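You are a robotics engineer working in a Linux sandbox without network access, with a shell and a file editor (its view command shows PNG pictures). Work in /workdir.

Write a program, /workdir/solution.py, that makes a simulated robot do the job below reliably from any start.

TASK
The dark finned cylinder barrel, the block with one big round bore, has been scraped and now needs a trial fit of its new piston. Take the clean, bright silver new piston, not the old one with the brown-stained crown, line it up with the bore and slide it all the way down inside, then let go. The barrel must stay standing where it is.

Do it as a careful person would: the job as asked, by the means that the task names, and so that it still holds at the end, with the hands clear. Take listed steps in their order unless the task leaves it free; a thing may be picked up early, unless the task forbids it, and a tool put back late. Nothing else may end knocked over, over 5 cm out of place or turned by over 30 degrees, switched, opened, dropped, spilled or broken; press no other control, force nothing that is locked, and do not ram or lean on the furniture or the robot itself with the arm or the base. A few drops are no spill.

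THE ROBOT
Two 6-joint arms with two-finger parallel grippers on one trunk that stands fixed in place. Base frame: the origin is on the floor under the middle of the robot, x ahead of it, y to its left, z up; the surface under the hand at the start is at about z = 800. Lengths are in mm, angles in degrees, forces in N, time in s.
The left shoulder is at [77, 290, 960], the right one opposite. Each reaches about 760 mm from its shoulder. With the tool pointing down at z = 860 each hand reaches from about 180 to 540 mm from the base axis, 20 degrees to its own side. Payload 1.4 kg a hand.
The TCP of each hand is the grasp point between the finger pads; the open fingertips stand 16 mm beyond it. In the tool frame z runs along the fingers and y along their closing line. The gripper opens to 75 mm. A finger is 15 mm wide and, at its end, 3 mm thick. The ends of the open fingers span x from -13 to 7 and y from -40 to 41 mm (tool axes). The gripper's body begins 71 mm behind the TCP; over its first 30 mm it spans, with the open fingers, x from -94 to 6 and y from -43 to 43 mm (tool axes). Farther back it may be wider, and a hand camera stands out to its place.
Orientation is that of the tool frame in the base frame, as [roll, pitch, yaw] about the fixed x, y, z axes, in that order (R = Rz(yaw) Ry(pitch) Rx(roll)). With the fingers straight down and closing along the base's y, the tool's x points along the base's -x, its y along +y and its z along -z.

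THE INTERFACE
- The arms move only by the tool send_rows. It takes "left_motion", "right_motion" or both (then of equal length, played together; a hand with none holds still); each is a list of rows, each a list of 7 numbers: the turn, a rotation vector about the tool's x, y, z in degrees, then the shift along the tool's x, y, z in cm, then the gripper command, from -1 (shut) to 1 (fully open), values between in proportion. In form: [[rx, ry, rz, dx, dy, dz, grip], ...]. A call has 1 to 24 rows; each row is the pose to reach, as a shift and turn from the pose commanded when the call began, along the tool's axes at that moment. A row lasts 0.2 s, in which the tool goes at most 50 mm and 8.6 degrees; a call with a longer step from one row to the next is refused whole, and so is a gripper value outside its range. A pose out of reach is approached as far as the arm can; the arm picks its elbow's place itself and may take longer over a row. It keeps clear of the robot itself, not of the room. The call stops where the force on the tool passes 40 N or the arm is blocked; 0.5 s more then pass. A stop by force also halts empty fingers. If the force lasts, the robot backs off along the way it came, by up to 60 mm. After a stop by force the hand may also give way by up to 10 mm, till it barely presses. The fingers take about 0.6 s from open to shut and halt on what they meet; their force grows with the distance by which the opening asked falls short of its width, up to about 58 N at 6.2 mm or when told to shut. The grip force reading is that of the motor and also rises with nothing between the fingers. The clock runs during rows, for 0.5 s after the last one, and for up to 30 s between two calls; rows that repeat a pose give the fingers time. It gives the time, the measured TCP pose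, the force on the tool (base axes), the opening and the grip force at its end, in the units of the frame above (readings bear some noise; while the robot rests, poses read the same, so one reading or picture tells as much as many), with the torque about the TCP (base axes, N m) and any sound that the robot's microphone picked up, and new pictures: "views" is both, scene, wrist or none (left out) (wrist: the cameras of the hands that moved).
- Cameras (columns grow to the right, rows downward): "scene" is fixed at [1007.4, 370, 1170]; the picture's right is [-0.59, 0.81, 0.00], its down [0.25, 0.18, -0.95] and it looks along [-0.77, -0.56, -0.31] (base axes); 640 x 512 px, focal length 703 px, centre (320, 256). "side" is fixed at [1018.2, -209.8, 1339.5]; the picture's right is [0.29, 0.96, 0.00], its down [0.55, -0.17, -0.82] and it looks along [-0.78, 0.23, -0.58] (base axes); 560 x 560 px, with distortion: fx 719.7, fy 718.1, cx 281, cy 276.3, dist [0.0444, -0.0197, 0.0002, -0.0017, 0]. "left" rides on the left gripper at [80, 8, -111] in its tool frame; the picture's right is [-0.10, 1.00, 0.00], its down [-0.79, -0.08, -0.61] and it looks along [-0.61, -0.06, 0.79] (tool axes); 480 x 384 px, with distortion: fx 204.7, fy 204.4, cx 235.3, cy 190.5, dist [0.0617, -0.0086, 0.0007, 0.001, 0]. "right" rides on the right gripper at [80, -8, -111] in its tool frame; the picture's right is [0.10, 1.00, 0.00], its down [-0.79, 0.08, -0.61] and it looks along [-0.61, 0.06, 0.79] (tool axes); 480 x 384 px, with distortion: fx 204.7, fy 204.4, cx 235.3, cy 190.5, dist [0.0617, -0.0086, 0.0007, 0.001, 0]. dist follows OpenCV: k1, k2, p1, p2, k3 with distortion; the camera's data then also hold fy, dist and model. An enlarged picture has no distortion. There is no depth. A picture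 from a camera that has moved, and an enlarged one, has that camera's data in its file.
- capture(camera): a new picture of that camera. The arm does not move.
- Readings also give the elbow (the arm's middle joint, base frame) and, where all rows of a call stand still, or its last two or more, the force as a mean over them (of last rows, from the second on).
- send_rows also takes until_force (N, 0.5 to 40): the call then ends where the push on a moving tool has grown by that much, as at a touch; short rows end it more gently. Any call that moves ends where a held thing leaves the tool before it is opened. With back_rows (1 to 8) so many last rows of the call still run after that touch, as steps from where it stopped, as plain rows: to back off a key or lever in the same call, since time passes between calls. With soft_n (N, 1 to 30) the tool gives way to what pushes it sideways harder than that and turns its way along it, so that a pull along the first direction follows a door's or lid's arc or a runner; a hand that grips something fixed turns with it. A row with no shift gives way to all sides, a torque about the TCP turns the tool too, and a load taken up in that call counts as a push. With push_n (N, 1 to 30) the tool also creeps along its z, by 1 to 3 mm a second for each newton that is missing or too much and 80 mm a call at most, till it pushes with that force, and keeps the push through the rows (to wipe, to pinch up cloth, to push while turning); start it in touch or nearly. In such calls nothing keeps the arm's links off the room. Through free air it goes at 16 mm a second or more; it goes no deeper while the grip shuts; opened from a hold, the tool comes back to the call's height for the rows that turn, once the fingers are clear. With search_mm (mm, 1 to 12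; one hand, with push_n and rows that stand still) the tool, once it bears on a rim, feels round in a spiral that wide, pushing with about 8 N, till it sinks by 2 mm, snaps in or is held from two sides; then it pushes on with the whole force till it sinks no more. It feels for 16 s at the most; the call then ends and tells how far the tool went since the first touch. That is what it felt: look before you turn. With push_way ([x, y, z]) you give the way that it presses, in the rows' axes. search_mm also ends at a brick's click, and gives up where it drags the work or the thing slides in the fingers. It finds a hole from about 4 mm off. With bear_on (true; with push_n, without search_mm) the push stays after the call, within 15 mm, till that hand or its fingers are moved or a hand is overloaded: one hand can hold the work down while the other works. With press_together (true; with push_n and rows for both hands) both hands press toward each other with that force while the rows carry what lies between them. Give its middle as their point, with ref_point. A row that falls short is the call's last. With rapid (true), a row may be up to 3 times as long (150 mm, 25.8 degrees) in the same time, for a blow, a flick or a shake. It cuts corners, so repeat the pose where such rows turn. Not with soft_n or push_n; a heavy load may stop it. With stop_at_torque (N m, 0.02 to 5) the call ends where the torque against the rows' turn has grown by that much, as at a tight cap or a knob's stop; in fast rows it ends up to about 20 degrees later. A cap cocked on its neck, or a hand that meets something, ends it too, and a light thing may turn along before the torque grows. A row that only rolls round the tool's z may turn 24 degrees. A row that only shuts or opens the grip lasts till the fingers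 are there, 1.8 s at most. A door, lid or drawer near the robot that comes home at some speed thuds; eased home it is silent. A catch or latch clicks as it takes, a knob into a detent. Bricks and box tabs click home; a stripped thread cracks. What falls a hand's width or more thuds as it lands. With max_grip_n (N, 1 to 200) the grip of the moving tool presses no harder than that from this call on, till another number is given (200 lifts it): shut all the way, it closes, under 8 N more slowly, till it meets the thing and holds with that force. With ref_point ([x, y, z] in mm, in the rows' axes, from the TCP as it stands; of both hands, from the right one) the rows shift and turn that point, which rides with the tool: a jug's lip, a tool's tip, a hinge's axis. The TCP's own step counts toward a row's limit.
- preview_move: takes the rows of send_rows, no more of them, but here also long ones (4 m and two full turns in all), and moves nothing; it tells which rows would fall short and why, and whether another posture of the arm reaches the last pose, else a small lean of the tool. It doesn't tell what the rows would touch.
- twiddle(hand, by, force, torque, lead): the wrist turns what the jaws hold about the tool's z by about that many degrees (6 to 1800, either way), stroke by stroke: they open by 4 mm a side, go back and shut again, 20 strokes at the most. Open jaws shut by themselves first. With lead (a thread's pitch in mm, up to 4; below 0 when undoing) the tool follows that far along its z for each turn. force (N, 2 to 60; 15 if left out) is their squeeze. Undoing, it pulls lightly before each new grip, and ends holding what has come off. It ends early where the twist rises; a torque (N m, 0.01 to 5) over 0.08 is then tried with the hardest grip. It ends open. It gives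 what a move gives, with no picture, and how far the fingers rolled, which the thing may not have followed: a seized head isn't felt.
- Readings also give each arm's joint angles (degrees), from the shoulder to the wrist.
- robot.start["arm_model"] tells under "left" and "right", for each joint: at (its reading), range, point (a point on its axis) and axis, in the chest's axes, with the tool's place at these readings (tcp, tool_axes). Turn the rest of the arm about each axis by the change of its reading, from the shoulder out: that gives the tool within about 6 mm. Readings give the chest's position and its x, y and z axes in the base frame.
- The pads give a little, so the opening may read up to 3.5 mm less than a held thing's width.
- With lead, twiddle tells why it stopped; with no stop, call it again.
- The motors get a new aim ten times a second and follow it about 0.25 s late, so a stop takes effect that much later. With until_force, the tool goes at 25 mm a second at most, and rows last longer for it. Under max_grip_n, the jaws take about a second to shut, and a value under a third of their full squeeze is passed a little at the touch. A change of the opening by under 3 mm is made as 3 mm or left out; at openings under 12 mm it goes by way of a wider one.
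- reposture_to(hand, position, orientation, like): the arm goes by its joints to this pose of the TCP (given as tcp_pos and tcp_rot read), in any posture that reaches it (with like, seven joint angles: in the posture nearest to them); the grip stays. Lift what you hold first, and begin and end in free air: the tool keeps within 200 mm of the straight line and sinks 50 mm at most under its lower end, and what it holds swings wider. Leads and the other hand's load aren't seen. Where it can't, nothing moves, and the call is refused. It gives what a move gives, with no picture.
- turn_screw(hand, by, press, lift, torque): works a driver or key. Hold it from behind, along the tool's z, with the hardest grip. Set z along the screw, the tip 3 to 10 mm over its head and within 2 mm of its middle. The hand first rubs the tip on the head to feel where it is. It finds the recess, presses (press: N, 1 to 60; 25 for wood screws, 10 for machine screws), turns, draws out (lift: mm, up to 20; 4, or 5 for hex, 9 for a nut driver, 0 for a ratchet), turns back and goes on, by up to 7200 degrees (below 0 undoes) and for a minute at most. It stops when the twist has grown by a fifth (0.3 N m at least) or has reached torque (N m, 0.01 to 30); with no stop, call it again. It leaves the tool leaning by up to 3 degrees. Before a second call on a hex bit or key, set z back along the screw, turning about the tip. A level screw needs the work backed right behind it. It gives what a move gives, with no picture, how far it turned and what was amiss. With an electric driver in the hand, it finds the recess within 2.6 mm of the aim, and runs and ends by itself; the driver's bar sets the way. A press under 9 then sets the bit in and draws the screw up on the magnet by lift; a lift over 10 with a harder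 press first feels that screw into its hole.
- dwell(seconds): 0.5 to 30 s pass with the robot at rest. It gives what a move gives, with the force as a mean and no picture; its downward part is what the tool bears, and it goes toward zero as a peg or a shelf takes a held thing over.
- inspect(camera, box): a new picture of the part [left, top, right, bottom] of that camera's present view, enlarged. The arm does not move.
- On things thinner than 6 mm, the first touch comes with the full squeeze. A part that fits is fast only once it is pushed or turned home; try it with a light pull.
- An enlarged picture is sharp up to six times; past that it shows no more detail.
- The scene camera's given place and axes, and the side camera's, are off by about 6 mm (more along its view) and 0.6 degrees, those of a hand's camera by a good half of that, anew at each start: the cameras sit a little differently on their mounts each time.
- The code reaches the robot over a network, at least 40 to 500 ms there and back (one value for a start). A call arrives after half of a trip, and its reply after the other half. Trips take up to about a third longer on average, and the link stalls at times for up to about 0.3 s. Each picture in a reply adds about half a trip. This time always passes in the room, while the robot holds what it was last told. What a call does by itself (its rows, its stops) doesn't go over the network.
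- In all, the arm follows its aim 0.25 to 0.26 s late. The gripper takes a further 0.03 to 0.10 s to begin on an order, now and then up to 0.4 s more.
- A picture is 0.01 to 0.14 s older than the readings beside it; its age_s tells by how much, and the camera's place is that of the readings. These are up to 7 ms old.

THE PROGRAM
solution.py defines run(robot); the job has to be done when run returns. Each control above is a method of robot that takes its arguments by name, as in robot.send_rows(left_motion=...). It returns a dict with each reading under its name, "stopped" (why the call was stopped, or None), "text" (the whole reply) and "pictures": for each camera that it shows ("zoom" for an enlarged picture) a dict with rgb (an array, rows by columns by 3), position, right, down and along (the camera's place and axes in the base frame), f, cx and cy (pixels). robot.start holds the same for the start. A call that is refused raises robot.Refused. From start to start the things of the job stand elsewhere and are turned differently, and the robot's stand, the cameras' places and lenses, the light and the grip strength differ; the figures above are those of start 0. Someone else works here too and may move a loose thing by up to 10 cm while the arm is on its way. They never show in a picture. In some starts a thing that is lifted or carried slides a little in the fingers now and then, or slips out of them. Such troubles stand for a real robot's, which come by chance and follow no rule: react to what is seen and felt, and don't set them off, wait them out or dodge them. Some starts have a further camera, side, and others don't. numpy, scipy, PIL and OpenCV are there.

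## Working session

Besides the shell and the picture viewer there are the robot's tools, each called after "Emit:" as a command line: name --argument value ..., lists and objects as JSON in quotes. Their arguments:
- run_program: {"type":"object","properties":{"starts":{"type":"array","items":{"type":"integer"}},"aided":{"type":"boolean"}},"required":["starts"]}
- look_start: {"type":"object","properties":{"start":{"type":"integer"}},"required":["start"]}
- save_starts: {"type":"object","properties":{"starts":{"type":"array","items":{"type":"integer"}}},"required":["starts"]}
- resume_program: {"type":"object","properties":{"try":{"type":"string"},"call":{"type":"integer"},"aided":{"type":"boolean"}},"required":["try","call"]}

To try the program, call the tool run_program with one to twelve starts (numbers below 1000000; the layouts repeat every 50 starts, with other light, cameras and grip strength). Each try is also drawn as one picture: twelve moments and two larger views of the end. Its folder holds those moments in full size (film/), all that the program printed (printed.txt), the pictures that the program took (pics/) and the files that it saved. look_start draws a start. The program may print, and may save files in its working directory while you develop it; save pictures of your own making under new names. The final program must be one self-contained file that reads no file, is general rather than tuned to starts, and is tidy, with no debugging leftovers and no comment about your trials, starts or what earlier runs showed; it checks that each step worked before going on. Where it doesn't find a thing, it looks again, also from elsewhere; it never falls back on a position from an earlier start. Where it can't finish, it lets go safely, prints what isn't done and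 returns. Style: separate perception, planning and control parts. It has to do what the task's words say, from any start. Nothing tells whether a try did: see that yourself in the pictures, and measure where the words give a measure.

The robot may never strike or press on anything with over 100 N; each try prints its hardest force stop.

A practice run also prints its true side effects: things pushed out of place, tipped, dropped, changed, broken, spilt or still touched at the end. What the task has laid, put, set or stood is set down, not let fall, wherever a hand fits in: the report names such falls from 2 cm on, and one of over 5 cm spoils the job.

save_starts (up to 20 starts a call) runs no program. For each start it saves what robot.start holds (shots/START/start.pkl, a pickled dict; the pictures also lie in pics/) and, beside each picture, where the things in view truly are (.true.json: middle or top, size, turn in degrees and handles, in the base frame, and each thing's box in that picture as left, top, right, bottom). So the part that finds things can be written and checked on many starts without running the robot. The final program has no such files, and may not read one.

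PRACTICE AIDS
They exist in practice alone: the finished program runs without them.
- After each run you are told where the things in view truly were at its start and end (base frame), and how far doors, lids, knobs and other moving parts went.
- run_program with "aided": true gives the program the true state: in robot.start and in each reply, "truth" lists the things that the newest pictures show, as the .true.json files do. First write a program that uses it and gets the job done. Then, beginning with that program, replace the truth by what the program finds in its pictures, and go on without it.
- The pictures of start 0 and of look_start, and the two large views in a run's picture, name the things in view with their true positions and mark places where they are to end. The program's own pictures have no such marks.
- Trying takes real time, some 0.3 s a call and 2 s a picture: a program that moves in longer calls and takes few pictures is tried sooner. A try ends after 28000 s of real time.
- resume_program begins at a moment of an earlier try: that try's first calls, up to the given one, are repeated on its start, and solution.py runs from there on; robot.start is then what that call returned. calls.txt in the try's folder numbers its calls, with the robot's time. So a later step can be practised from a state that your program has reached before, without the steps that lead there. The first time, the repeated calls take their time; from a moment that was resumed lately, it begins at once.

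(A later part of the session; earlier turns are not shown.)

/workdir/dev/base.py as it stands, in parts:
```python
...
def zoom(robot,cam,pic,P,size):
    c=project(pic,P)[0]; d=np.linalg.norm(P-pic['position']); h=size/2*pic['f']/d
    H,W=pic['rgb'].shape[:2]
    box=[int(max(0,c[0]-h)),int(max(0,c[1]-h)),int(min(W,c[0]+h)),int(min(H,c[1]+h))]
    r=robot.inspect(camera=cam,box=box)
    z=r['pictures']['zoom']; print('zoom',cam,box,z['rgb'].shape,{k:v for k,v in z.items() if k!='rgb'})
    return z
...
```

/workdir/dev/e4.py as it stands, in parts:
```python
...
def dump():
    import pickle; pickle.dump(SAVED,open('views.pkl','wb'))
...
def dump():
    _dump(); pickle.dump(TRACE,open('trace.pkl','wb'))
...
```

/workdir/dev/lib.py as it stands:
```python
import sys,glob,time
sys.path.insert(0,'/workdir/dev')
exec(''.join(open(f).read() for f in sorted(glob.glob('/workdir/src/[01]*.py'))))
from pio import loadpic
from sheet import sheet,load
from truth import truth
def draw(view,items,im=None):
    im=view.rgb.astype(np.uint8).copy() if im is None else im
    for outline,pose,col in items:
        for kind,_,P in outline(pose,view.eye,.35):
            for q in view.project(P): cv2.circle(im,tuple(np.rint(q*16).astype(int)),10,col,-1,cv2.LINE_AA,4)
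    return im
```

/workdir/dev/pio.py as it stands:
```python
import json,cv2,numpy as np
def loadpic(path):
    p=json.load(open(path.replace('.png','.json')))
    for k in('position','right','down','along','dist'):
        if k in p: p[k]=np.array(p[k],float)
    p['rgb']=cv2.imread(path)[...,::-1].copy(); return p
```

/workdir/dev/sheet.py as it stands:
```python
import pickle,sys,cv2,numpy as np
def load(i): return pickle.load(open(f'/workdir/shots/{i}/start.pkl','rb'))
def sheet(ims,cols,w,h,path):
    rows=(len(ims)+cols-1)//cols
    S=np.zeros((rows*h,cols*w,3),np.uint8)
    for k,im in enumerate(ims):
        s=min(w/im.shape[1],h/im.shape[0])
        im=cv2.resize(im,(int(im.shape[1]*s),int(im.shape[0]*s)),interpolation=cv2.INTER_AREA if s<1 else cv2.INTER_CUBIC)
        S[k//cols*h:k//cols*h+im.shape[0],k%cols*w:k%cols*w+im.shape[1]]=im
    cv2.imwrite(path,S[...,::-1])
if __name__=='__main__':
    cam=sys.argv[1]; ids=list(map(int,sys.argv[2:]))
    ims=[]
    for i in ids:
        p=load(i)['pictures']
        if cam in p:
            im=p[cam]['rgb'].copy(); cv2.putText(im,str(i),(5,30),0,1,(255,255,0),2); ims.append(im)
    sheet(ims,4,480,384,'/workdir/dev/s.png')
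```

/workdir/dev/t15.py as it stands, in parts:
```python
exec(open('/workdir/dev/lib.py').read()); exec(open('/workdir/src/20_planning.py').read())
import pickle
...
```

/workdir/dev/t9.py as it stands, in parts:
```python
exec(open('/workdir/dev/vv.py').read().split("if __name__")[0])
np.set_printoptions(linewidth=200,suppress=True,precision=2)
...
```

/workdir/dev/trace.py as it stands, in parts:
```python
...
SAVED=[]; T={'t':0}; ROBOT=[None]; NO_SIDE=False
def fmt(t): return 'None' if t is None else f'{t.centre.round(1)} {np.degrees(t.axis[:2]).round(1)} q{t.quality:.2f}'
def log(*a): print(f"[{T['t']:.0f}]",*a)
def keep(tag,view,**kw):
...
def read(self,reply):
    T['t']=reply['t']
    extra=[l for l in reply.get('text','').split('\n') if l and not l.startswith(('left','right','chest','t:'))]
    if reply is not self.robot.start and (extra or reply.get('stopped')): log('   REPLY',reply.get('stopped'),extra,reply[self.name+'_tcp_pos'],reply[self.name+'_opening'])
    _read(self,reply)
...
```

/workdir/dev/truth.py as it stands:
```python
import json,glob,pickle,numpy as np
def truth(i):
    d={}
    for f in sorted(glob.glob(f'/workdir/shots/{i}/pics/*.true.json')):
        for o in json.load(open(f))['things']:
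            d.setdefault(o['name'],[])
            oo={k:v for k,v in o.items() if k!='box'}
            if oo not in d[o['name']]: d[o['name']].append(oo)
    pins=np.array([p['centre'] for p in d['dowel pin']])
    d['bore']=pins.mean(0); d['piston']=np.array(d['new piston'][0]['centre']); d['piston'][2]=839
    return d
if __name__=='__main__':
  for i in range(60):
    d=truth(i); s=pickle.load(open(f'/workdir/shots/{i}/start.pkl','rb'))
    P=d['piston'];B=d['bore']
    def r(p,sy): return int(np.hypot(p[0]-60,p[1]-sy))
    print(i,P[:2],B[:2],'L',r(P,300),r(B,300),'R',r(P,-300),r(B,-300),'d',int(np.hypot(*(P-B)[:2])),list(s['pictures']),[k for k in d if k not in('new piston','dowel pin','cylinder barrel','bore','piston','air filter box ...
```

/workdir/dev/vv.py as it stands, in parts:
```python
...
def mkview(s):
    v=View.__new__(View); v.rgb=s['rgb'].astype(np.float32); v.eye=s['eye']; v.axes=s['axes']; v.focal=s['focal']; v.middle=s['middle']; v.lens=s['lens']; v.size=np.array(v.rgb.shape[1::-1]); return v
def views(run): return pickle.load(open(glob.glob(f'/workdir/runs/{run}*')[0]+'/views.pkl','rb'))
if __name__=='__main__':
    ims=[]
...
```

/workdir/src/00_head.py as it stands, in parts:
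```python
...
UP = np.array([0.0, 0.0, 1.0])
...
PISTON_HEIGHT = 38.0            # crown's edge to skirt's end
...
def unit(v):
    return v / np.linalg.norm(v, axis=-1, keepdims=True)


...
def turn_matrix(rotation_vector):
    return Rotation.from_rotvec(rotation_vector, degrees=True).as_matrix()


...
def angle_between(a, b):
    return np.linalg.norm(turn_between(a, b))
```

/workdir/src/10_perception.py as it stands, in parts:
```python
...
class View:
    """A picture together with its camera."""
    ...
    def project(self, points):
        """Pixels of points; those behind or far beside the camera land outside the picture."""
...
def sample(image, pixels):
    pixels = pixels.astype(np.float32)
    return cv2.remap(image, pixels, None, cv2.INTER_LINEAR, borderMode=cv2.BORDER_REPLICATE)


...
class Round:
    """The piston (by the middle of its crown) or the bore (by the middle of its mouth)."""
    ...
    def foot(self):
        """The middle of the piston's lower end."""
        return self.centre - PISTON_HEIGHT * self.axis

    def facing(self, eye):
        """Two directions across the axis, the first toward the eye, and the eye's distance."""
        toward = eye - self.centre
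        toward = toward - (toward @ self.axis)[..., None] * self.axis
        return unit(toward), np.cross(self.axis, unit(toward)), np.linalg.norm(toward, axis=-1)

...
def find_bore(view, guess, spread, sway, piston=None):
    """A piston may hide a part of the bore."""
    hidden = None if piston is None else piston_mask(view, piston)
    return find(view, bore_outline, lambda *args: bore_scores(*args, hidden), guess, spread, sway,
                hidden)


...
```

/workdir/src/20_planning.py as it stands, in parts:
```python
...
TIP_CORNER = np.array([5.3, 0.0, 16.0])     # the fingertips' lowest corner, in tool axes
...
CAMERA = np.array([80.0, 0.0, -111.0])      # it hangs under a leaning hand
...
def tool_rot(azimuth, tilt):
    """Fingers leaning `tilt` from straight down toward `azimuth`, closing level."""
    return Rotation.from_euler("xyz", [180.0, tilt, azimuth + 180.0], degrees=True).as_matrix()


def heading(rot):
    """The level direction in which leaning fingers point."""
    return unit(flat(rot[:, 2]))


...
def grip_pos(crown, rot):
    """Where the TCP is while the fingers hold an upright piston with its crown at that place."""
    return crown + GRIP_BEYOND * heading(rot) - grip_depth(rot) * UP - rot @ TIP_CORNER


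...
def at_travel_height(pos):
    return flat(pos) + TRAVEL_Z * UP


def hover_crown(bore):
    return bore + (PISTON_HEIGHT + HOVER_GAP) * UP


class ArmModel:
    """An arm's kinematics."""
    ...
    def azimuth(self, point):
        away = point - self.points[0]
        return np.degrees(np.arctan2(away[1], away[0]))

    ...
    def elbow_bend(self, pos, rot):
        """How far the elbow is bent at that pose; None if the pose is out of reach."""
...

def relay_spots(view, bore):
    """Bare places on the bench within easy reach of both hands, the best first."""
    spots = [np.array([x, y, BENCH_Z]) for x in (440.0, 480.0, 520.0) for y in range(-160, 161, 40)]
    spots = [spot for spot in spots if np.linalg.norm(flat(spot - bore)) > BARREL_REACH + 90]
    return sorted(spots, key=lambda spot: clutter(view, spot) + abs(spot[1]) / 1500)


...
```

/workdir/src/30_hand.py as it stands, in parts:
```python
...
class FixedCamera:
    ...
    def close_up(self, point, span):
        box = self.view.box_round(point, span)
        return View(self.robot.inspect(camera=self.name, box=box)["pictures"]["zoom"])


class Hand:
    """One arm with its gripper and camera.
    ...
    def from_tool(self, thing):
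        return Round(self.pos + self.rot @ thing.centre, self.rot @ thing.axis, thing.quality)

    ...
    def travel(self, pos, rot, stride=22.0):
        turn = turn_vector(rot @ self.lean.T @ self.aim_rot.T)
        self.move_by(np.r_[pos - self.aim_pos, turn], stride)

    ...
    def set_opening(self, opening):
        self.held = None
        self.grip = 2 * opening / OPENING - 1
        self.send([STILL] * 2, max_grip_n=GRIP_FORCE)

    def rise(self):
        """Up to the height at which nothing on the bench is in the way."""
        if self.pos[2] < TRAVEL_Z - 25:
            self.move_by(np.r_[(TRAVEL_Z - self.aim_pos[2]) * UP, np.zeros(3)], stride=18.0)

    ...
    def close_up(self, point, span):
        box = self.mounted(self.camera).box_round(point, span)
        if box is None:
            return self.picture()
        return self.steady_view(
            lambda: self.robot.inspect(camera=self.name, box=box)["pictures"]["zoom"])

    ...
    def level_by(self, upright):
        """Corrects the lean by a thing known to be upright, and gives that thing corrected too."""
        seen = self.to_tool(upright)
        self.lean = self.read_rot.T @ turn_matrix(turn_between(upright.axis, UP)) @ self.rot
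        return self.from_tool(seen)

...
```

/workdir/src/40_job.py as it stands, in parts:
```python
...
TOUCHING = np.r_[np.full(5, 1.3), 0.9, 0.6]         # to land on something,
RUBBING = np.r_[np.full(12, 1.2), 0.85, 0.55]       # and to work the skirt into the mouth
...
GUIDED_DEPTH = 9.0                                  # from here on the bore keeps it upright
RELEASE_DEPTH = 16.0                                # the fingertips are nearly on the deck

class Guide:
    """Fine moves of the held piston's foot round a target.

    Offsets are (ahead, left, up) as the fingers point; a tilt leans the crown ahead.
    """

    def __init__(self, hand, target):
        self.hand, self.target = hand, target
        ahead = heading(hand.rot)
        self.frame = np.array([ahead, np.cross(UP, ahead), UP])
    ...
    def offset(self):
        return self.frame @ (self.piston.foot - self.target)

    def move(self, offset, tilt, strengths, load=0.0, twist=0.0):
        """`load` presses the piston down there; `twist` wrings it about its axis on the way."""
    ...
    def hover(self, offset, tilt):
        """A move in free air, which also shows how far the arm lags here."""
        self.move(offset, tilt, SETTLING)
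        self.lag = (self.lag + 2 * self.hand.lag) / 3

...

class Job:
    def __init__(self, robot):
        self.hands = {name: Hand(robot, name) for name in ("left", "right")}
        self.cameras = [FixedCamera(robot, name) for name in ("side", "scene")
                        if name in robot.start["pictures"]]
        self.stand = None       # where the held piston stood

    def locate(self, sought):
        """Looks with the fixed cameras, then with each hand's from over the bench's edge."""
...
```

```bash
cd /workdir && python3 - <<'EOF'
p='dev/trace.py'; s=open(p).read()
s=s.replace('''def log(*a): print(f"[{T['t']:.0f}]",*a)''','''LOG=open('log.txt','w'); _print=print
def log(*a): _print(f"[{T['t']:.0f}]",*a,file=LOG,flush=True)
def print(*a): _print(*a); log(*a)''')
open(p,'w').write(s)
EOF
tail -12 runs/040_start3/calls.txt; grep -h -E "Setback|REPLY|PLAN" runs/040_start*/printed.txt | cut -c1-220 | sed 's/np.float64//g'
cat > solution.py <<'EOF'
def run(robot):
    for k in range(8):
        r=robot.capture(camera='side')
        print(r['t'],[(o['name'],o['centre'],o['tilt'],o['yaw']) for o in r['truth'] if o['name'] in('new piston',)])
        robot.dwell(seconds=0.5 if k<4 else 10)
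EOF
```

```text
39 68.6 s inspect
40 71.3 s send_rows
41 75.2 s send_rows
42 77.7 s send_rows
43 80.1 s send_rows
44 82.6 s send_rows
45 85.1 s send_rows
46 86.4 s send_rows
47 88.2 s send_rows
48 88.4 s inspect
49 92.4 s send_rows
50 93.7 s send_rows
[0] PLAN Plan(hand='right', tilt=(48.0), azimuth=(18.52933499274632), cost=(3.117910309846369), relay=None) [ 602.54 -118.22  838.  ] [531.04  42.17 888.  ] 0.2s
[27]    REPLY stopped in row 6 (right hand): the held thing left the tool; the commanded pose is now the measured one ['stopped in row 6 (right hand): the held thing left the tool; the commanded pose is now the measured 
Setback: the piston has slipped out of the fingers.
[35] PLAN Plan(hand='right', tilt=(48.0), azimuth=(18.744423509085202), cost=(3.1164502777109875), relay=None) [ 592.48 -119.36  838.  ] [531.02  42.17 888.  ] 0.1s
[56]    REPLY stopped in row 6 (right hand): the held thing left the tool; the commanded pose is now the measured one ['stopped in row 6 (right hand): the held thing left the tool; the commanded pose is now the measured 
Setback: the piston has slipped out of the fingers.
[64] PLAN Plan(hand='right', tilt=(48.0), azimuth=(18.740073220355256), cost=(3.1156425526266402), relay=None) [ 582.69 -122.73  838.  ] [531.01  42.18 888.  ] 0.1s
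[0] PLAN Plan(hand='left', tilt=(46.0), azimuth=(-38.95553850891592), cost=(1.9224353530497282), relay=None) [482.76 -41.52 838.  ] [614.1  137.79 888.  ] 0.2s
[0] PLAN Plan(hand='left', tilt=(56.0), azimuth=(-38.13654188754342), cost=(11.802435993693384), relay=None) [509.14 -52.7  838.  ] [622.    27.65 888.  ] 0.4s
[0] PLAN Plan(hand='right', tilt=(48.0), azimuth=(6.948850109822968), cost=(4.0013207252581635), relay=None) [ 612.01 -232.63  838.  ] [500.68  88.85 888.  ] 0.1s
[0] PLAN Plan(hand='left', tilt=(58.0), azimuth=(-39.28432229547953), cost=(15.59534684591429), relay=None) [ 583.62 -128.4   838.  ] [568.89 100.49 888.  ] 0.3s
[43]    REPLY stopped in row 6 (left hand): the held thing left the tool; the commanded pose is now the measured one ['stopped in row 6 (left hand): the held thing left the tool; the commanded pose is now the measured on
Setback: the piston has slipped out of the fingers.
[53] PLAN Plan(hand='left', tilt=(56.0), azimuth=(-39.41165083521696), cost=(12.163459195743375), relay=None) [ 573.26 -121.83  838.  ] [568.88 100.49 888.  ] 0.3s
Setback: the piston is not where it was seen.
[74] PLAN Plan(hand='right', tilt=(58.0), azimuth=(22.216714908624557), cost=(18.137672342002126), relay=None) [609.3  -75.73 838.  ] [568.89 100.49 888.  ] 0.4s
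[0] PLAN Plan(hand='right', tilt=(54.0), azimuth=(35.50692447940723), cost=(10.734137001271861), relay=None) [472.12  -5.9  838.  ] [499.48 136.62 888.  ] 0.2s
Setback: the piston is not where it was seen.
[25] PLAN Plan(hand='left', tilt=(46.0), azimuth=(-36.87855102421653), cost=(7.5187771810332205), relay=None) [418.38  31.34 838.  ] [499.46 136.63 888.  ] 0.2s
[0] PLAN Plan(hand='right', tilt=(46.0), azimuth=(5.6432378377672565), cost=(34.78429172852955), relay=array([440.,   0., 800.])) [ 643.04 -242.28  838.  ] [651.13  60.37 888.  ] 0.6s
[85] PLAN Plan(hand='left', tilt=(58.0), azimuth=(-38.99949800125626), cost=(14.789135803906918), relay=None) [450.44 -16.11 838.  ] [651.14  60.35 888.  ] 0.4s
[0] PLAN Plan(hand='right', tilt=(60.0), azimuth=(21.701529246350837), cost=(34.49646471219687), relay=None) [715.92 -38.84 838.  ] [529.71 103.45 888.  ] 1.3s
[0] PLAN Plan(hand='left', tilt=(46.0), azimuth=(-52.415116299540166), cost=(0.0), relay=None) [ 413.41 -158.87  838.  ] [452.71  39.97 888.  ] 0.1s
Setback: the piston is not where it was seen.
[26] PLAN Plan(hand='right', tilt=(46.0), azimuth=(31.691280412025666), cost=(0.0), relay=None) [ 368.4  -109.53  838.  ] [452.73  39.97 888.  ] 0.1s
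[0] PLAN Plan(hand='left', tilt=(46.0), azimuth=(-40.38820555455589), cost=(0.0), relay=None) [439.65 -23.1  838.  ] [523.76 150.21 888.  ] 0.2s
[0] PLAN Plan(hand='right', tilt=(50.0), azimuth=(32.55086118941503), cost=(12.353111395594604), relay=None) [ 584.87 -103.08  838.  ] [561.79  19.2  888.  ] 0.2s
Setback: the piston is not where it was seen.
[31] PLAN Plan(hand='right', tilt=(56.0), azimuth=(43.237612337044844), cost=(21.865704468246083), relay=None) [676.16 -84.83 838.  ] [561.8   19.22 888.  ] 1.0s
[0] PLAN Plan(hand='left', tilt=(58.0), azimuth=(-45.51272445840734), cost=(15.252984588653222), relay=None) [ 533.4 -182.1  838. ] [559.6  139.92 888.  ] 0.4s
```

View /workdir/runs/040_start3/film.png

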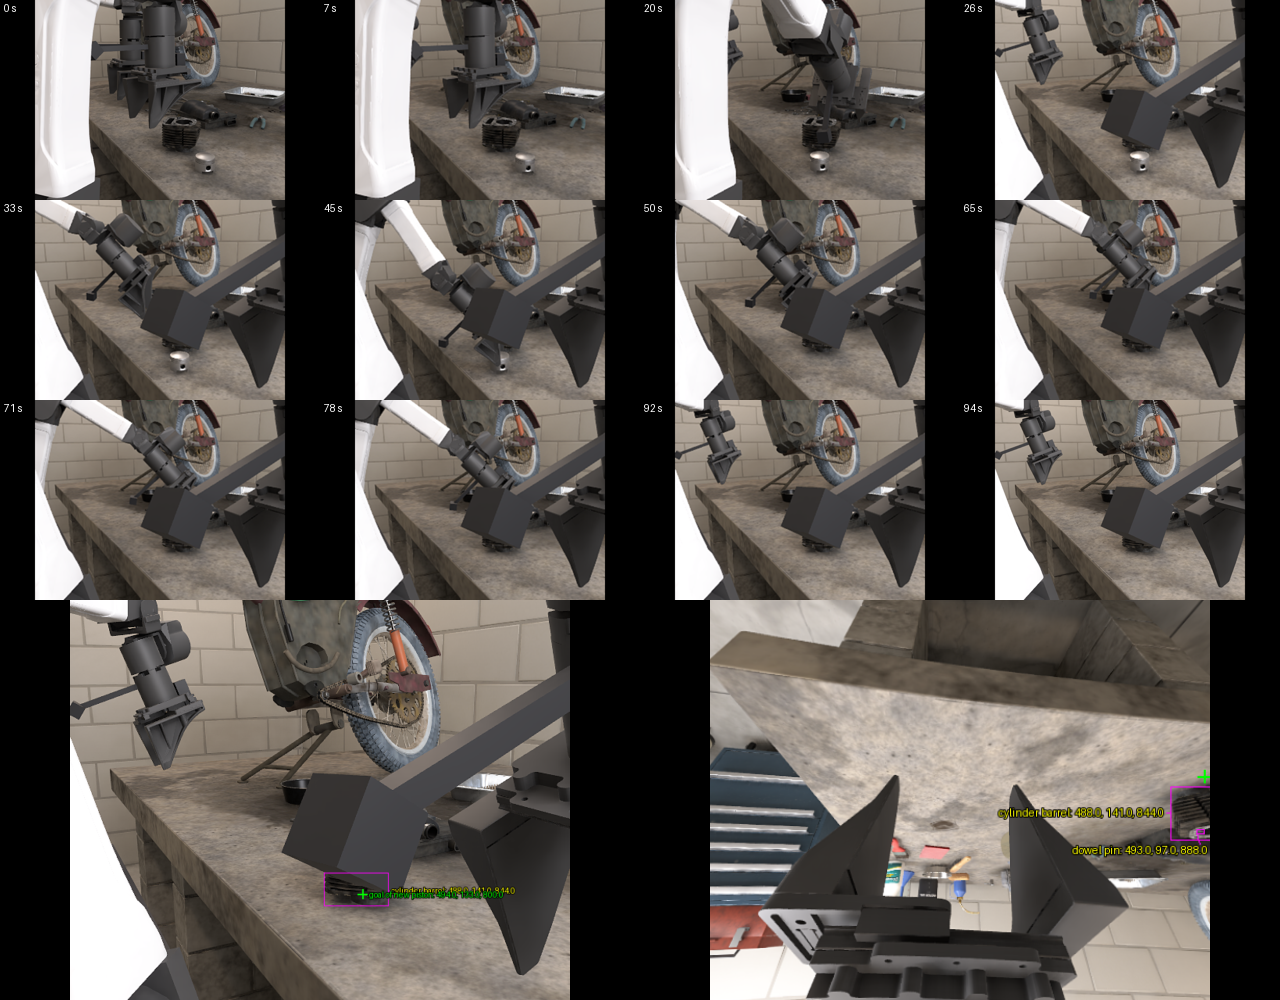

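Emit:
resume_program --try "040_start3" --call 47 --aided true

```text
start 3: the program crashed; ended at 89 s after 1 calls; force stops 0; side effects: none; picture: runs/041_start3/film.png
truly, at the start (base frame, mm): new piston middle [467.0, -11.0, 820.0], turned 73.0 degrees; cylinder bore top [494.0, 133.0, 800.0], turned 77.0 degrees; dowel pin middle [495.0, 169.0, 888.0], turned 47.0 degrees; dowel pin middle [493.0, 97.0, 888.0], turned 47.0 degrees; cylinder barrel middle [488.0, 141.0, 844.0], turned 47.0 degrees
truly, at the end (base frame, mm): new piston middle [494.0, 133.0, 845.0], turned 94.0 degrees; cylinder bore top [494.0, 133.0, 800.0], turned 77.0 degrees; dowel pin middle [495.0, 169.0, 888.0], turned 47.0 degrees; dowel pin middle [493.0, 97.0, 888.0], turned 47.0 degrees; cylinder barrel middle [488.0, 141.0, 844.0], turned 47.0 degrees; air filter box middle [734.0, 338.0, 843.0], turned -90.0 degrees; petrol bottle middle [832.0, -71.0, 843.0], turned 149.0 degrees; large spanner middle [650.0, 525.0, 804.0], turned 144.0 degrees
Traceback (most recent call last):
  File "solution.py", line 4, in run
    print(r['t'],[(o['name'],o['centre'],o['tilt'],o['yaw']) for o in r['truth'] if o['name'] in('new piston',)])
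          ~^^^^^
KeyError: 't'
```

```bash
cd /workdir && cat > solution.py <<'EOF'
import numpy as np
def run(robot):
    for pos,tilt in(([470,142,990],20),([480,138,1000],0),([440,155,1040],10)):
        r=robot.reposture_to(hand='left',position=pos,orientation=[180,tilt,180-21])
        robot.dwell(seconds=1)
        r=robot.capture(camera='left'); p=r['pictures']['left']
        l=np.array([p['right'],p['down'],p['along']])@(np.array([494,133,888])-p['position']); c=l[:2]/l[2]*p['f']+[p['cx'],p['cy']]
        c[1]=max(c[1],48)
        robot.inspect(camera='left',box=[int(c[0]-60),int(c[1]-48),int(c[0]+60),int(c[1]+48)])
        print(p['position'],[(o['name'],o['centre'],o['tilt'],o['yaw']) for o in r['truth'] if o['name'] in('new piston',)])
EOF
```

```text
(no output)
```

Emit:
resume_program --try "040_start3" --call 47 --aided true

```text
start 3: the program crashed; ended at 92 s after 5 calls; force stops 0; side effects: none; picture: runs/042_start3/film.png
truly, at the start (base frame, mm): new piston middle [467.0, -11.0, 820.0], turned 73.0 degrees; cylinder bore top [494.0, 133.0, 800.0], turned 77.0 degrees; dowel pin middle [495.0, 169.0, 888.0], turned 47.0 degrees; dowel pin middle [493.0, 97.0, 888.0], turned 47.0 degrees; cylinder barrel middle [488.0, 141.0, 844.0], turned 47.0 degrees
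truly, at the end (base frame, mm): new piston middle [494.0, 133.0, 845.0], turned 94.0 degrees; cylinder bore top [494.0, 133.0, 800.0], turned 77.0 degrees; dowel pin middle [495.0, 169.0, 888.0], turned 47.0 degrees; dowel pin middle [493.0, 97.0, 888.0], turned 47.0 degrees; cylinder barrel middle [488.0, 141.0, 844.0], turned 47.0 degrees; air filter box middle [734.0, 338.0, 843.0], turned -90.0 degrees; pressure plate middle [684.0, 445.0, 812.0], turned -90.0 degrees; petrol bottle middle [832.0, -71.0, 843.0], turned 149.0 degrees
[ 365.5  191.6 1068.2] [('new piston', [494.0, 133.0, 845.0], 0, 94.0)]
Traceback (most recent call last):
  File "solution.py", line 4, in run
    r=robot.reposture_to(hand='left',position=pos,orientation=[180,tilt,180-21])
Refused: it found no way there; nothing moved
```

Emit:
resume_program --try "040_start7" --call 44 --aided true

```text
start 7: the program crashed; ended at 87 s after 5 calls; force stops 0; side effects: none; picture: runs/043_start7/film.png
truly, at the start (base frame, mm): new piston middle [436.0, -34.0, 820.0], turned -130.0 degrees; cylinder bore top [520.0, 140.0, 800.0], turned -27.0 degrees; dowel pin middle [485.0, 149.0, 888.0], turned -57.0 degrees; cylinder barrel middle [529.0, 144.0, 844.0], turned -57.0 degrees; dowel pin middle [555.0, 131.0, 888.0], turned -57.0 degrees
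truly, at the end (base frame, mm): new piston middle [520.0, 140.0, 820.0], turned -108.0 degrees; cylinder bore top [520.0, 140.0, 800.0], turned -27.0 degrees; dowel pin middle [485.0, 149.0, 888.0], turned -57.0 degrees; dowel pin middle [555.0, 131.0, 888.0], turned -57.0 degrees; cylinder barrel middle [529.0, 144.0, 844.0], turned -57.0 degrees; air filter box middle [734.0, 338.0, 843.0], turned -90.0 degrees; pressure plate middle [684.0, 445.0, 812.0], turned -90.0 degrees; petrol bottle middle [832.0, -71.0, 843.0], turned 149.0 degrees
[ 365.4  191.3 1067.2] [('new piston', [520.0, 140.0, 820.0], 0, -108.0)]
Traceback (most recent call last):
  File "solution.py", line 4, in run
    r=robot.reposture_to(hand='left',position=pos,orientation=[180,tilt,180-21])
Refused: it found no way there; nothing moved
```

```bash
cd /workdir && python3 -c "
from PIL import Image
import glob
fs=[]
for a,b in(('040_start3','042_start3'),('040_start7','043_start7')):
    fs+=sorted(glob.glob(f'runs/{a}/pics/*zoom.png'))[-1:]+sorted(glob.glob(f'runs/{b}/pics/*zoom.png'))[-3:]
print(fs)
im=Image.new('RGB',(1600,640))
for k,f in enumerate(fs): im.paste(Image.open(f).resize((400,320)),((k%4)*400,(k//4)*320))
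im.save('dev/s.png')"
```

```text
['runs/040_start3/pics/061_zoom.png', 'runs/042_start3/pics/067_zoom.png', 'runs/040_start7/pics/058_zoom.png', 'runs/043_start7/pics/063_zoom.png']
```

View /workdir/dev/s.png

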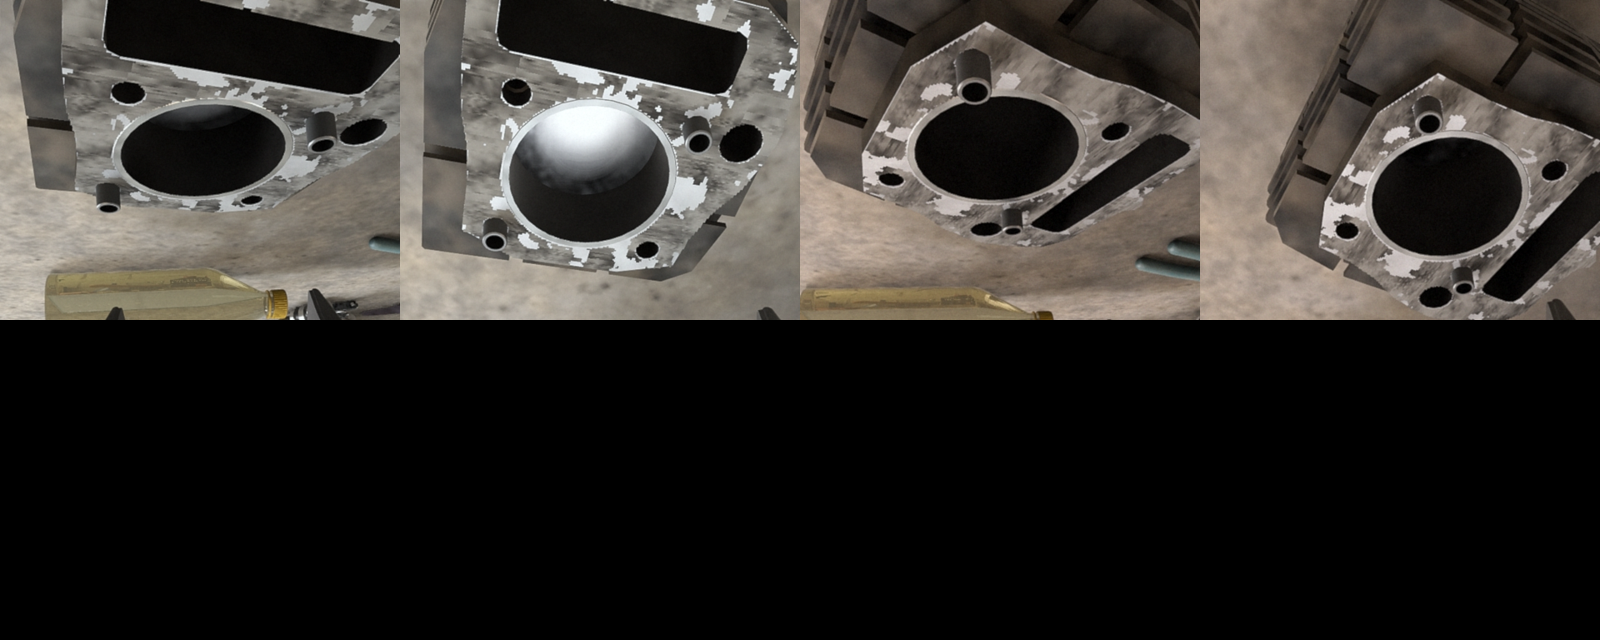

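```bash
cd /workdir && python3 - <<'EOF'
p='src/20_planning.py'; s=open(p).read()
s=s.replace('''def relay_spots(''','''def peering_pose(model, mouth):
    """A pose from which the camera looks down the bore to just above a seated crown."""
    for elevation, distance in ((43, 200), (43, 260), (41, 300), (38, 300), (35, 300)):
        rot = tool_rot(model.azimuth(mouth), 82 - elevation)
        slope = np.radians(elevation)
        pos = mouth + distance * (np.sin(slope) * UP - np.cos(slope) * heading(rot)) - rot @ CAMERA
        if (model.elbow_bend(pos, rot) or 0) > 35:
            break
    return pos, rot


def poking_rot(model, mouth):
    """The most upright fingers that reach well into the bore."""
    for tilt in np.arange(30.0, 57.0, 3.0):
        rot = tool_rot(model.azimuth(mouth), tilt)
        if (model.elbow_bend(mouth + 45 * UP, rot) or 0) > 50:
            break
    return rot


def relay_spots(''')
open(p,'w').write(s)
EOF
cat > dev/t16.py <<'EOF'
exec(open('/workdir/dev/lib.py').read()); exec(open('/workdir/src/20_planning.py').read())
import pickle
for i in range(50):
    d=truth(i); s=pickle.load(open(f'/workdir/shots/{i}/start.pkl','rb')); B=d['bore'].astype(float); o=[]
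    for n in('left','right'):
        m=ArmModel(s,n); Rb=tool_rot(m.azimuth(B),55); b=m.elbow_bend(grip_pos(hover_crown(B),Rb),Rb) or 0
        if b<50: continue
        pos,rot=peering_pose(m,B); R=poking_rot(m,B); e=pos+rot@CAMERA-B
        o.append((n[0],round(b),round(np.degrees(np.arcsin(unit(e)[2]))),round(np.linalg.norm(e)),round(m.elbow_bend(pos,rot) or 0),round(angle_between(R[:,2],-UP))))
    c=View(s['pictures']['scene']); c2=View(s['pictures']['side'])
    print(i,o,c.eye.round(),c2.eye.round())
EOF
python3 dev/t16.py
```

```text
0 [('l', 100, 43, 200, 68, 30), ('r', 87, 43, 200, 48, 39)] [1007.  370. 1170.] [1018. -210. 1340.]
1 [('l', 86, 43, 200, 45, 39)] [1279.  654. 1288.] [   8. -673. 1890.]
2 [('l', 121, 43, 200, 94, 30)] [1039.  -40. 1087.] [ 740.  635. 1780.]
3 [('l', 120, 43, 200, 93, 30), ('r', 75, 43, 260, 38, 45)] [  64. -546. 1125.] [ 907. -117. 1357.]
4 [('l', 68, 41, 300, 46, 48)] [ 515. -953. 1224.] [1056. -442. 1454.]
5 [('l', 109, 43, 200, 80, 30), ('r', 74, 43, 260, 35, 45)] [  337. -1037.  1180.] [ 978. -364. 1377.]
6 [('l', 119, 43, 200, 92, 30), ('r', 106, 43, 200, 76, 30)] [ 985. -996. 1323.] [ 945.    8. 1365.]
7 [('l', 115, 43, 200, 87, 30), ('r', 65, 41, 300, 41, 51)] [ 879. -445. 1105.] [ 805.  551. 1773.]
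8 [('l', 89, 43, 200, 51, 36), ('r', 81, 43, 260, 49, 42)] [ 651. -658. 1165.] [  52. -801. 1546.]
9 [('l', 104, 43, 200, 74, 30)] [1310. -887. 1157.] [1035.   78. 1462.]
10 [('l', 72, 41, 300, 51, 48), ('r', 58, 38, 300, 51, 54)] [ 109. -562. 1242.] [ 891. -324. 1427.]
11 [('l', 114, 43, 200, 86, 30), ('r', 84, 43, 200, 40, 42)] [ -10.  903. 1182.] [ 967.   78. 1492.]
12 [('l', 96, 43, 200, 62, 33), ('r', 55, 38, 300, 48, 54)] [ 118.  551. 1227.] [1007.   67. 1379.]
13 [('l', 93, 43, 200, 58, 33), ('r', 92, 43, 200, 56, 36)] [ 457. -923. 1266.] [1046. -251. 1384.]
14 [('l', 115, 43, 200, 87, 30), ('r', 85, 43, 200, 44, 39)] [ 995. -115. 1221.] [ 486. -542. 1350.]
15 [('l', 95, 43, 200, 60, 33)] [1212.   36. 1242.] [ 836.  604. 1801.]
16 [('l', 105, 43, 200, 75, 30), ('r', 51, 38, 300, 43, 54)] [-525. 1059. 1264.] [1093.   20. 1406.]
17 [('l', 86, 43, 200, 45, 39), ('r', 66, 41, 300, 43, 51)] [ 383. -652. 1182.] [1412.  205. 2025.]
18 [('l', 84, 43, 200, 41, 39)] [ -86. -903. 1178.] [ 861.  193. 1537.]
19 [('l', 93, 43, 200, 58, 36)] [1356. -726. 1424.] [1118.   75. 1385.]
20 [('l', 120, 43, 200, 93, 30), ('r', 108, 43, 200, 79, 30)] [ 889. -703. 1258.] [1086.  346. 1645.]
21 [('r', 71, 41, 300, 50, 48)] [ 953. -509. 1133.] [1177. -201. 1743.]
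22 [('l', 72, 41, 300, 51, 48), ('r', 52, 38, 300, 45, 54)] [ 274. -728. 1145.] [ 804.  481. 1813.]
23 [('l', 113, 43, 200, 85, 30)] [1143.  832. 1218.] [ 960.  306. 1497.]
24 [('l', 70, 41, 300, 49, 48)] [ 147. -542. 1256.] [ 903.  524. 1318.]
25 [('l', 121, 43, 200, 94, 30), ('r', 77, 43, 260, 41, 45)] [1068.  474. 1210.] [ 997. -202. 1478.]
26 [('l', 72, 41, 300, 51, 48)] [1083.  351. 1218.] [ 935. -332. 1418.]
27 [('l', 80, 43, 260, 46, 42), ('r', 56, 38, 300, 48, 54)] [  64. -609. 1069.] [ 847.  226. 1491.]
28 [('l', 96, 43, 200, 62, 33), ('r', 77, 43, 260, 41, 45)] [ 150. -678. 1184.] [1011.   32. 1449.]
29 [('l', 78, 43, 260, 42, 45)] [ 907.  504. 1222.] [ 168. -656. 1737.]
30 [('r', 66, 41, 300, 43, 51)] [ 576. -952. 1235.] [ 181. -622. 1590.]
31 [('l', 111, 43, 200, 83, 30)] [ 124. -482. 1208.] [ 974. -238. 1345.]
32 [('l', 103, 43, 200, 73, 30), ('r', 81, 43, 260, 49, 42)] [ 898.  397. 1225.] [ 129.  568. 1776.]
33 [('l', 94, 43, 200, 60, 33)] [1142. -242. 1180.] [ 188. -569. 1790.]
34 [('l', 85, 43, 200, 44, 39), ('r', 72, 41, 300, 51, 48)] [1192.  580. 1377.] [ 580.  615. 1824.]
35 [('l', 125, 43, 200, 99, 30), ('r', 69, 41, 300, 48, 48)] [ 755.  631. 1103.] [ 870. -308. 1354.]
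36 [('l', 123, 43, 200, 97, 30)] [1096. -420. 1221.] [  79.  560. 1921.]
37 [('l', 117, 43, 200, 89, 30), ('r', 85, 43, 200, 43, 39)] [  40.  564. 1086.] [ 159. -756. 1672.]
38 [('l', 126, 43, 200, 100, 30), ('r', 85, 43, 200, 43, 39)] [ 881. -805. 1167.] [ 266. -649. 1587.]
39 [('l', 126, 43, 200, 100, 30)] [-165.  860. 1243.] [1054. -283. 1487.]
40 [('l', 113, 43, 200, 85, 30), ('r', 78, 43, 260, 44, 45)] [ 657. -902. 1172.] [1356. -472. 1533.]
41 [('l', 122, 43, 200, 96, 30), ('r', 52, 38, 300, 44, 54)] [ 309. -611. 1170.] [ 944.  216. 1333.]
42 [('l', 119, 43, 200, 92, 30), ('r', 82, 43, 200, 36, 42)] [1255. -629. 1148.] [ 126.  524. 1819.]
43 [('l', 115, 43, 200, 88, 30), ('r', 90, 43, 200, 54, 36)] [1014. -478. 1259.] [1468. -854. 1769.]
44 [('l', 111, 43, 200, 83, 30), ('r', 90, 43, 200, 54, 36)] [ 896.  433. 1089.] [1293. -607. 1546.]
45 [('l', 85, 43, 200, 44, 39), ('r', 70, 41, 300, 49, 48)] [1100.  -48. 1147.] [ 238.  598. 1804.]
46 [('l', 67, 41, 300, 44, 51)] [ 120. 1009. 1230.] [1074. -236. 1321.]
47 [('l', 126, 43, 200, 100, 30)] [ 924. -264. 1222.] [ 857.  330. 1425.]
48 [('l', 69, 41, 300, 47, 48), ('r', 55, 38, 300, 48, 54)] [  11. -509. 1088.] [ 626. -433. 1494.]
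49 [('l', 106, 43, 200, 76, 30), ('r', 90, 43, 200, 53, 36)] [ 189.  547. 1197.] [ 973.   -3. 1327.]
```

```bash
cd /workdir && python3 - <<'EOF'
p='src/40_job.py'; s=open(p).read()
s=s.replace('''    """Fine moves of the held piston's foot round a target.''','''    """Fine moves of the held piston's foot round a target.''')
s=s.replace('''class Job:''','''class Poking(Guide):
    """Pushes down a piston that hangs in the bore; the shut fingertips stand in for its foot."""

    def __init__(self, hand, mouth):
        axis = UP @ hand.rot
        self.fingertips = Round(TIP_CORNER + PISTON_HEIGHT * axis, axis)
        super().__init__(hand, mouth)

    @property
    def piston(self):
        return self.hand.from_tool(self.fingertips)

    def push(self):
        spot = np.array([10.0, 0.0, 0.0])
        self.hover(spot + 36 * UP, 0)
        stalls = 0
        while self.offset[2] > -POKE_DEPTH and stalls < 4:
            height = self.offset[2]
            self.move(spot + (height - 6) * UP, 0, RUBBING if stalls else TOUCHING,
                      load=0.6 * stalls, twist=2.0 * stalls)
            stalls += height - self.offset[2] < 2.0
        self.move(spot + 30 * UP, 0, RUBBING)


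class Job:''')
s=s.replace('''RELEASE_DEPTH = 16.0 ''','''POKE_DEPTH = 29.0                                   # the fingers' edge is nearly on the rim
RELEASE_DEPTH = 16.0 ''')
open(p,'w').write(s)
EOF
cat > dev/m20.py <<'EOF'
def truth(robot):
    r=robot.capture(camera='side'); log('TRUTH',[(o['name'],o['centre'],o['tilt'],o['yaw']) for o in r['truth'] if o['name'] in('new piston','cylinder barrel')])
def run(robot):
  try:
    st=pickle.load(open('/workdir/shots/3/start.pkl','rb')); cur=dict(robot.start); robot.start=st
    h=Hand(robot,'left'); h.read(cur); h.aim_pos,h.aim_rot=h.pos,h.read_rot; h.grip=.52; h.lean=turn_matrix([-2.7,2.2,2.7]); h.camera.eye=h.camera.eye-np.array(EYE)
    mouth=np.array([492.1,131.4,897.7])
    def peer():
        h.travel(*peering_pose(h.model,mouth)); v=h.close_up(mouth,100); return h.level_by(find_bore(v,Round(mouth,UP),20,4)).centre
    mouth=peer(); truth(robot)
    h.set_opening(0); R=poking_rot(h.model,mouth); h.travel(at_travel_height(mouth),R)
    mouth=h.level_by(find_bore(h.close_up(mouth,100),Round(mouth,UP),20,4)).centre
    p=Poking(h,mouth); m=p.move
    def mv(*a,**k): m(*a,**k); truth(robot) if p.offset[2]<-15 else 0
    p.move=mv; p.push(); h.rise(); peer(); truth(robot)
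  finally: pickle.dump(SAVED,open('views.pkl','wb'))
EOF
grep fingers runs/040_start3/printed.txt
```

```text
[0]   fingers [-1.3  0.7 -9.6] 0.56
[25]   fingers [ 1.7  3.5 -0.4] 0.56
```

```bash
cd /workdir && (cat src/*.py dev/trace.py; echo "EYE=[1.7,3.5,-.4]"; cat dev/m20.py) > solution.py
```

```text
(no output)
```

Emit:
resume_program --try "040_start3" --call 47 --aided true

```text
start 3: the program ran to its end; ended at 138 s after 27 calls; force stops 0; side effects: none; picture: runs/044_start3/film.png
truly, at the start (base frame, mm): new piston middle [467.0, -11.0, 820.0], turned 73.0 degrees; cylinder bore top [494.0, 133.0, 800.0], turned 77.0 degrees; dowel pin middle [495.0, 169.0, 888.0], turned 47.0 degrees; dowel pin middle [493.0, 97.0, 888.0], turned 47.0 degrees; cylinder barrel middle [488.0, 141.0, 844.0], turned 47.0 degrees
truly, at the end (base frame, mm): new piston middle [494.0, 133.0, 820.0], turned 94.0 degrees; cylinder bore top [494.0, 133.0, 800.0], turned 77.0 degrees; dowel pin middle [495.0, 169.0, 888.0], turned 47.0 degrees; dowel pin middle [493.0, 97.0, 888.0], turned 47.0 degrees; cylinder barrel middle [488.0, 141.0, 844.0], turned 47.0 degrees; air filter box middle [734.0, 338.0, 843.0], turned -90.0 degrees; petrol bottle middle [832.0, -71.0, 843.0], turned 149.0 degrees
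```

```bash
cd /workdir && cat runs/044_start3/log.txt
```

```text
[90]   bore#0 [493.  131.4 896.8] [-0.2 -0.1] q0.58 moved [ 0.9 -0.  -0.9] 0.0s
[90]   lean [-2.6  2.3  2.6]
[90] TRUTH [('new piston', [494.0, 133.0, 845.0], 0, 94.0), ('cylinder barrel', [488.0, 141.0, 844.0], 0, 47.0)]
[93] opening 0 -> 0.0 at [ 478.4  136.  1005.1]
[95]   bore#1 [492.7 130.4 894.6] [ 0.  -0.1] q0.58 moved [-0.  -0.8 -2.2] 0.5s
[95]   lean [-2.5  2.2  2.6]
[102] MOVE to [10.  0. 36.] t0.0 F0.0 w0 -> [12.1 -0.7 37.5] [-0.2  0.1] bend 87
[105] MOVE to [10.   0.  31.5] t0.0 F0.0 w0 -> [10.9  0.6 30.9] [-0.1 -0. ] bend 89
[107] MOVE to [10.   0.  24.9] t0.0 F0.0 w0 -> [10.6  0.6 24.1] [ 0.2 -0. ] bend 89
[110] MOVE to [10.   0.  18.1] t0.0 F0.0 w0 -> [11.6  0.6 17.8] [-0.  -0.1] bend 91
[112] MOVE to [10.   0.  11.8] t0.0 F0.0 w0 -> [10.2  0.8 12.1] [0.  0.1] bend 92
[114] MOVE to [10.   0.   6.1] t0.0 F0.0 w0 -> [10.2  1.3  5.7] [ 0.3 -0.1] bend 93
[117] MOVE to [10.   0.  -0.3] t0.0 F0.0 w0 -> [10.6  0.6  0.1] [-0.1 -0. ] bend 94
[120] MOVE to [10.   0.  -5.9] t0.0 F0.0 w0 -> [10.4  0.7 -5.6] [ 0.2 -0.1] bend 94
[122] MOVE to [ 10.    0.  -11.6] t0.0 F0.0 w0 -> [ 11.    1.2 -12.3] [-0.  -0.2] bend 96
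[124] MOVE to [ 10.    0.  -18.3] t0.0 F0.0 w0 -> [ 11.1   2.1 -18.8] [-0.1 -0.1] bend 97
[124] TRUTH [('new piston', [494.0, 133.0, 845.0], 0, 94.0), ('cylinder barrel', [488.0, 141.0, 844.0], 0, 47.0)]
[127] MOVE to [ 10.    0.  -24.8] t0.0 F0.0 w0 -> [ 10.5   0.6 -23.9] [-0.2  0. ] bend 98
[127] TRUTH [('new piston', [494.0, 133.0, 820.0], 0, 94.0), ('cylinder barrel', [488.0, 141.0, 844.0], 0, 47.0)]
[130] MOVE to [ 10.    0.  -29.9] t0.0 F0.0 w0 -> [ 10.1   0.8 -31.6] [ 0.2 -0. ] bend 98
[130] TRUTH [('new piston', [494.0, 133.0, 820.0], 0, 94.0), ('cylinder barrel', [488.0, 141.0, 844.0], 0, 47.0)]
[134] MOVE to [10.  0. 30.] t0.0 F0.0 w0 -> [ 9.6  1.3 26.6] [ 0.4 -0.2] bend 89
[138]   bore#2 [492.8 129.8 896.8] [-0.   0.2] q0.81 moved [ 0.1 -0.4  2.2] 0.0s
[138]   lean [-2.6  2.3  2.7]
[138] TRUTH [('new piston', [494.0, 133.0, 820.0], 0, 94.0), ('cylinder barrel', [488.0, 141.0, 844.0], 0, 47.0)]
```

```bash
cd /workdir && cat > dev/t17.py <<'EOF'
exec(open('/workdir/dev/vv.py').read().split("if __name__")[0])
np.set_printoptions(linewidth=200,suppress=True,precision=2)
ims=[]
items=[(f,k) for f in ['044_start3'] for k in (0,1,2)]+[(f'040_start{n}',-1) for n in(3,0,5,6,8,11,12,1,4)]
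for f,k in items:
    s=pickle.load(open(f'/workdir/runs/{f}/views.pkl','rb'))[k]; v=mkview(s); b=Round(*s['bore']); front,side,_=b.facing(v.eye)
    P=b.centre+np.arange(21,-22,-3.)[:,None,None]*front+np.linspace(-7,7,9)[None,:,None]*side
    g=v.rgb.mean(2); print(f,k,round(np.degrees(np.arcsin(unit(v.eye-b.centre)[2]))),sample(g,v.project(P)).mean(1).round(),np.percentile(g,70).round())
    im=(255*(v.rgb/255)**.7).astype(np.uint8); cv2.putText(im,f,(5,18),0,.6,(255,255,0),1); ims.append(im)
sheet(ims,4,360,288,'/workdir/dev/s.png')
EOF
python3 dev/t17.py
```

```text
044_start3 0 44 [232. 198. 157. 116.  77.  43.  30.  17.  19.  19.  19.  19.  19.  20.  20.] 151.0
044_start3 1 48 [241. 222. 186. 143. 102.  70.  35.  27.  17.  18.  18.  17.  18.  18.  19.] 143.0
044_start3 2 44 [20. 17. 18. 17. 16. 16. 15. 15. 14. 14. 12. 12. 13. 14. 14.] 146.0
040_start3 -1 30 [49. 20. 11.  7.  8.  8.  8.  9. 10. 10. 11. 12. 12. 12. 12.] 131.0
040_start0 -1 33 [12. 12. 12. 12. 12. 13. 13. 14. 14. 14. 16. 17. 18. 19. 19.] 101.0
040_start5 -1 20 [12. 14. 12. 14. 13. 15. 16. 18. 20. 20. 22. 23. 23. 25. 24.] 97.0
040_start6 -1 26 [12. 13. 14. 14. 15. 16. 18. 19. 21. 22. 24. 25. 25. 25. 24.] 96.0
040_start8 -1 22 [12. 12. 13. 14. 15. 15. 17. 19. 20. 21. 22. 23. 23. 23. 23.] 114.0
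040_start11 -1 23 [10. 11. 10. 11. 12. 13. 14. 15. 17. 18. 19. 19. 19. 20. 20.] 75.0
040_start12 -1 19 [15. 15. 16. 18. 20. 23. 22. 24. 25. 26. 27. 27. 27. 27. 27.] 107.0
040_start1 -1 27 [6. 5. 5. 5. 4. 4. 4. 4. 4. 4. 4. 4. 4. 4. 4.] 92.0
040_start4 -1 20 [6. 6. 6. 6. 6. 6. 7. 7. 7. 7. 7. 7. 7. 7. 8.] 122.0
```

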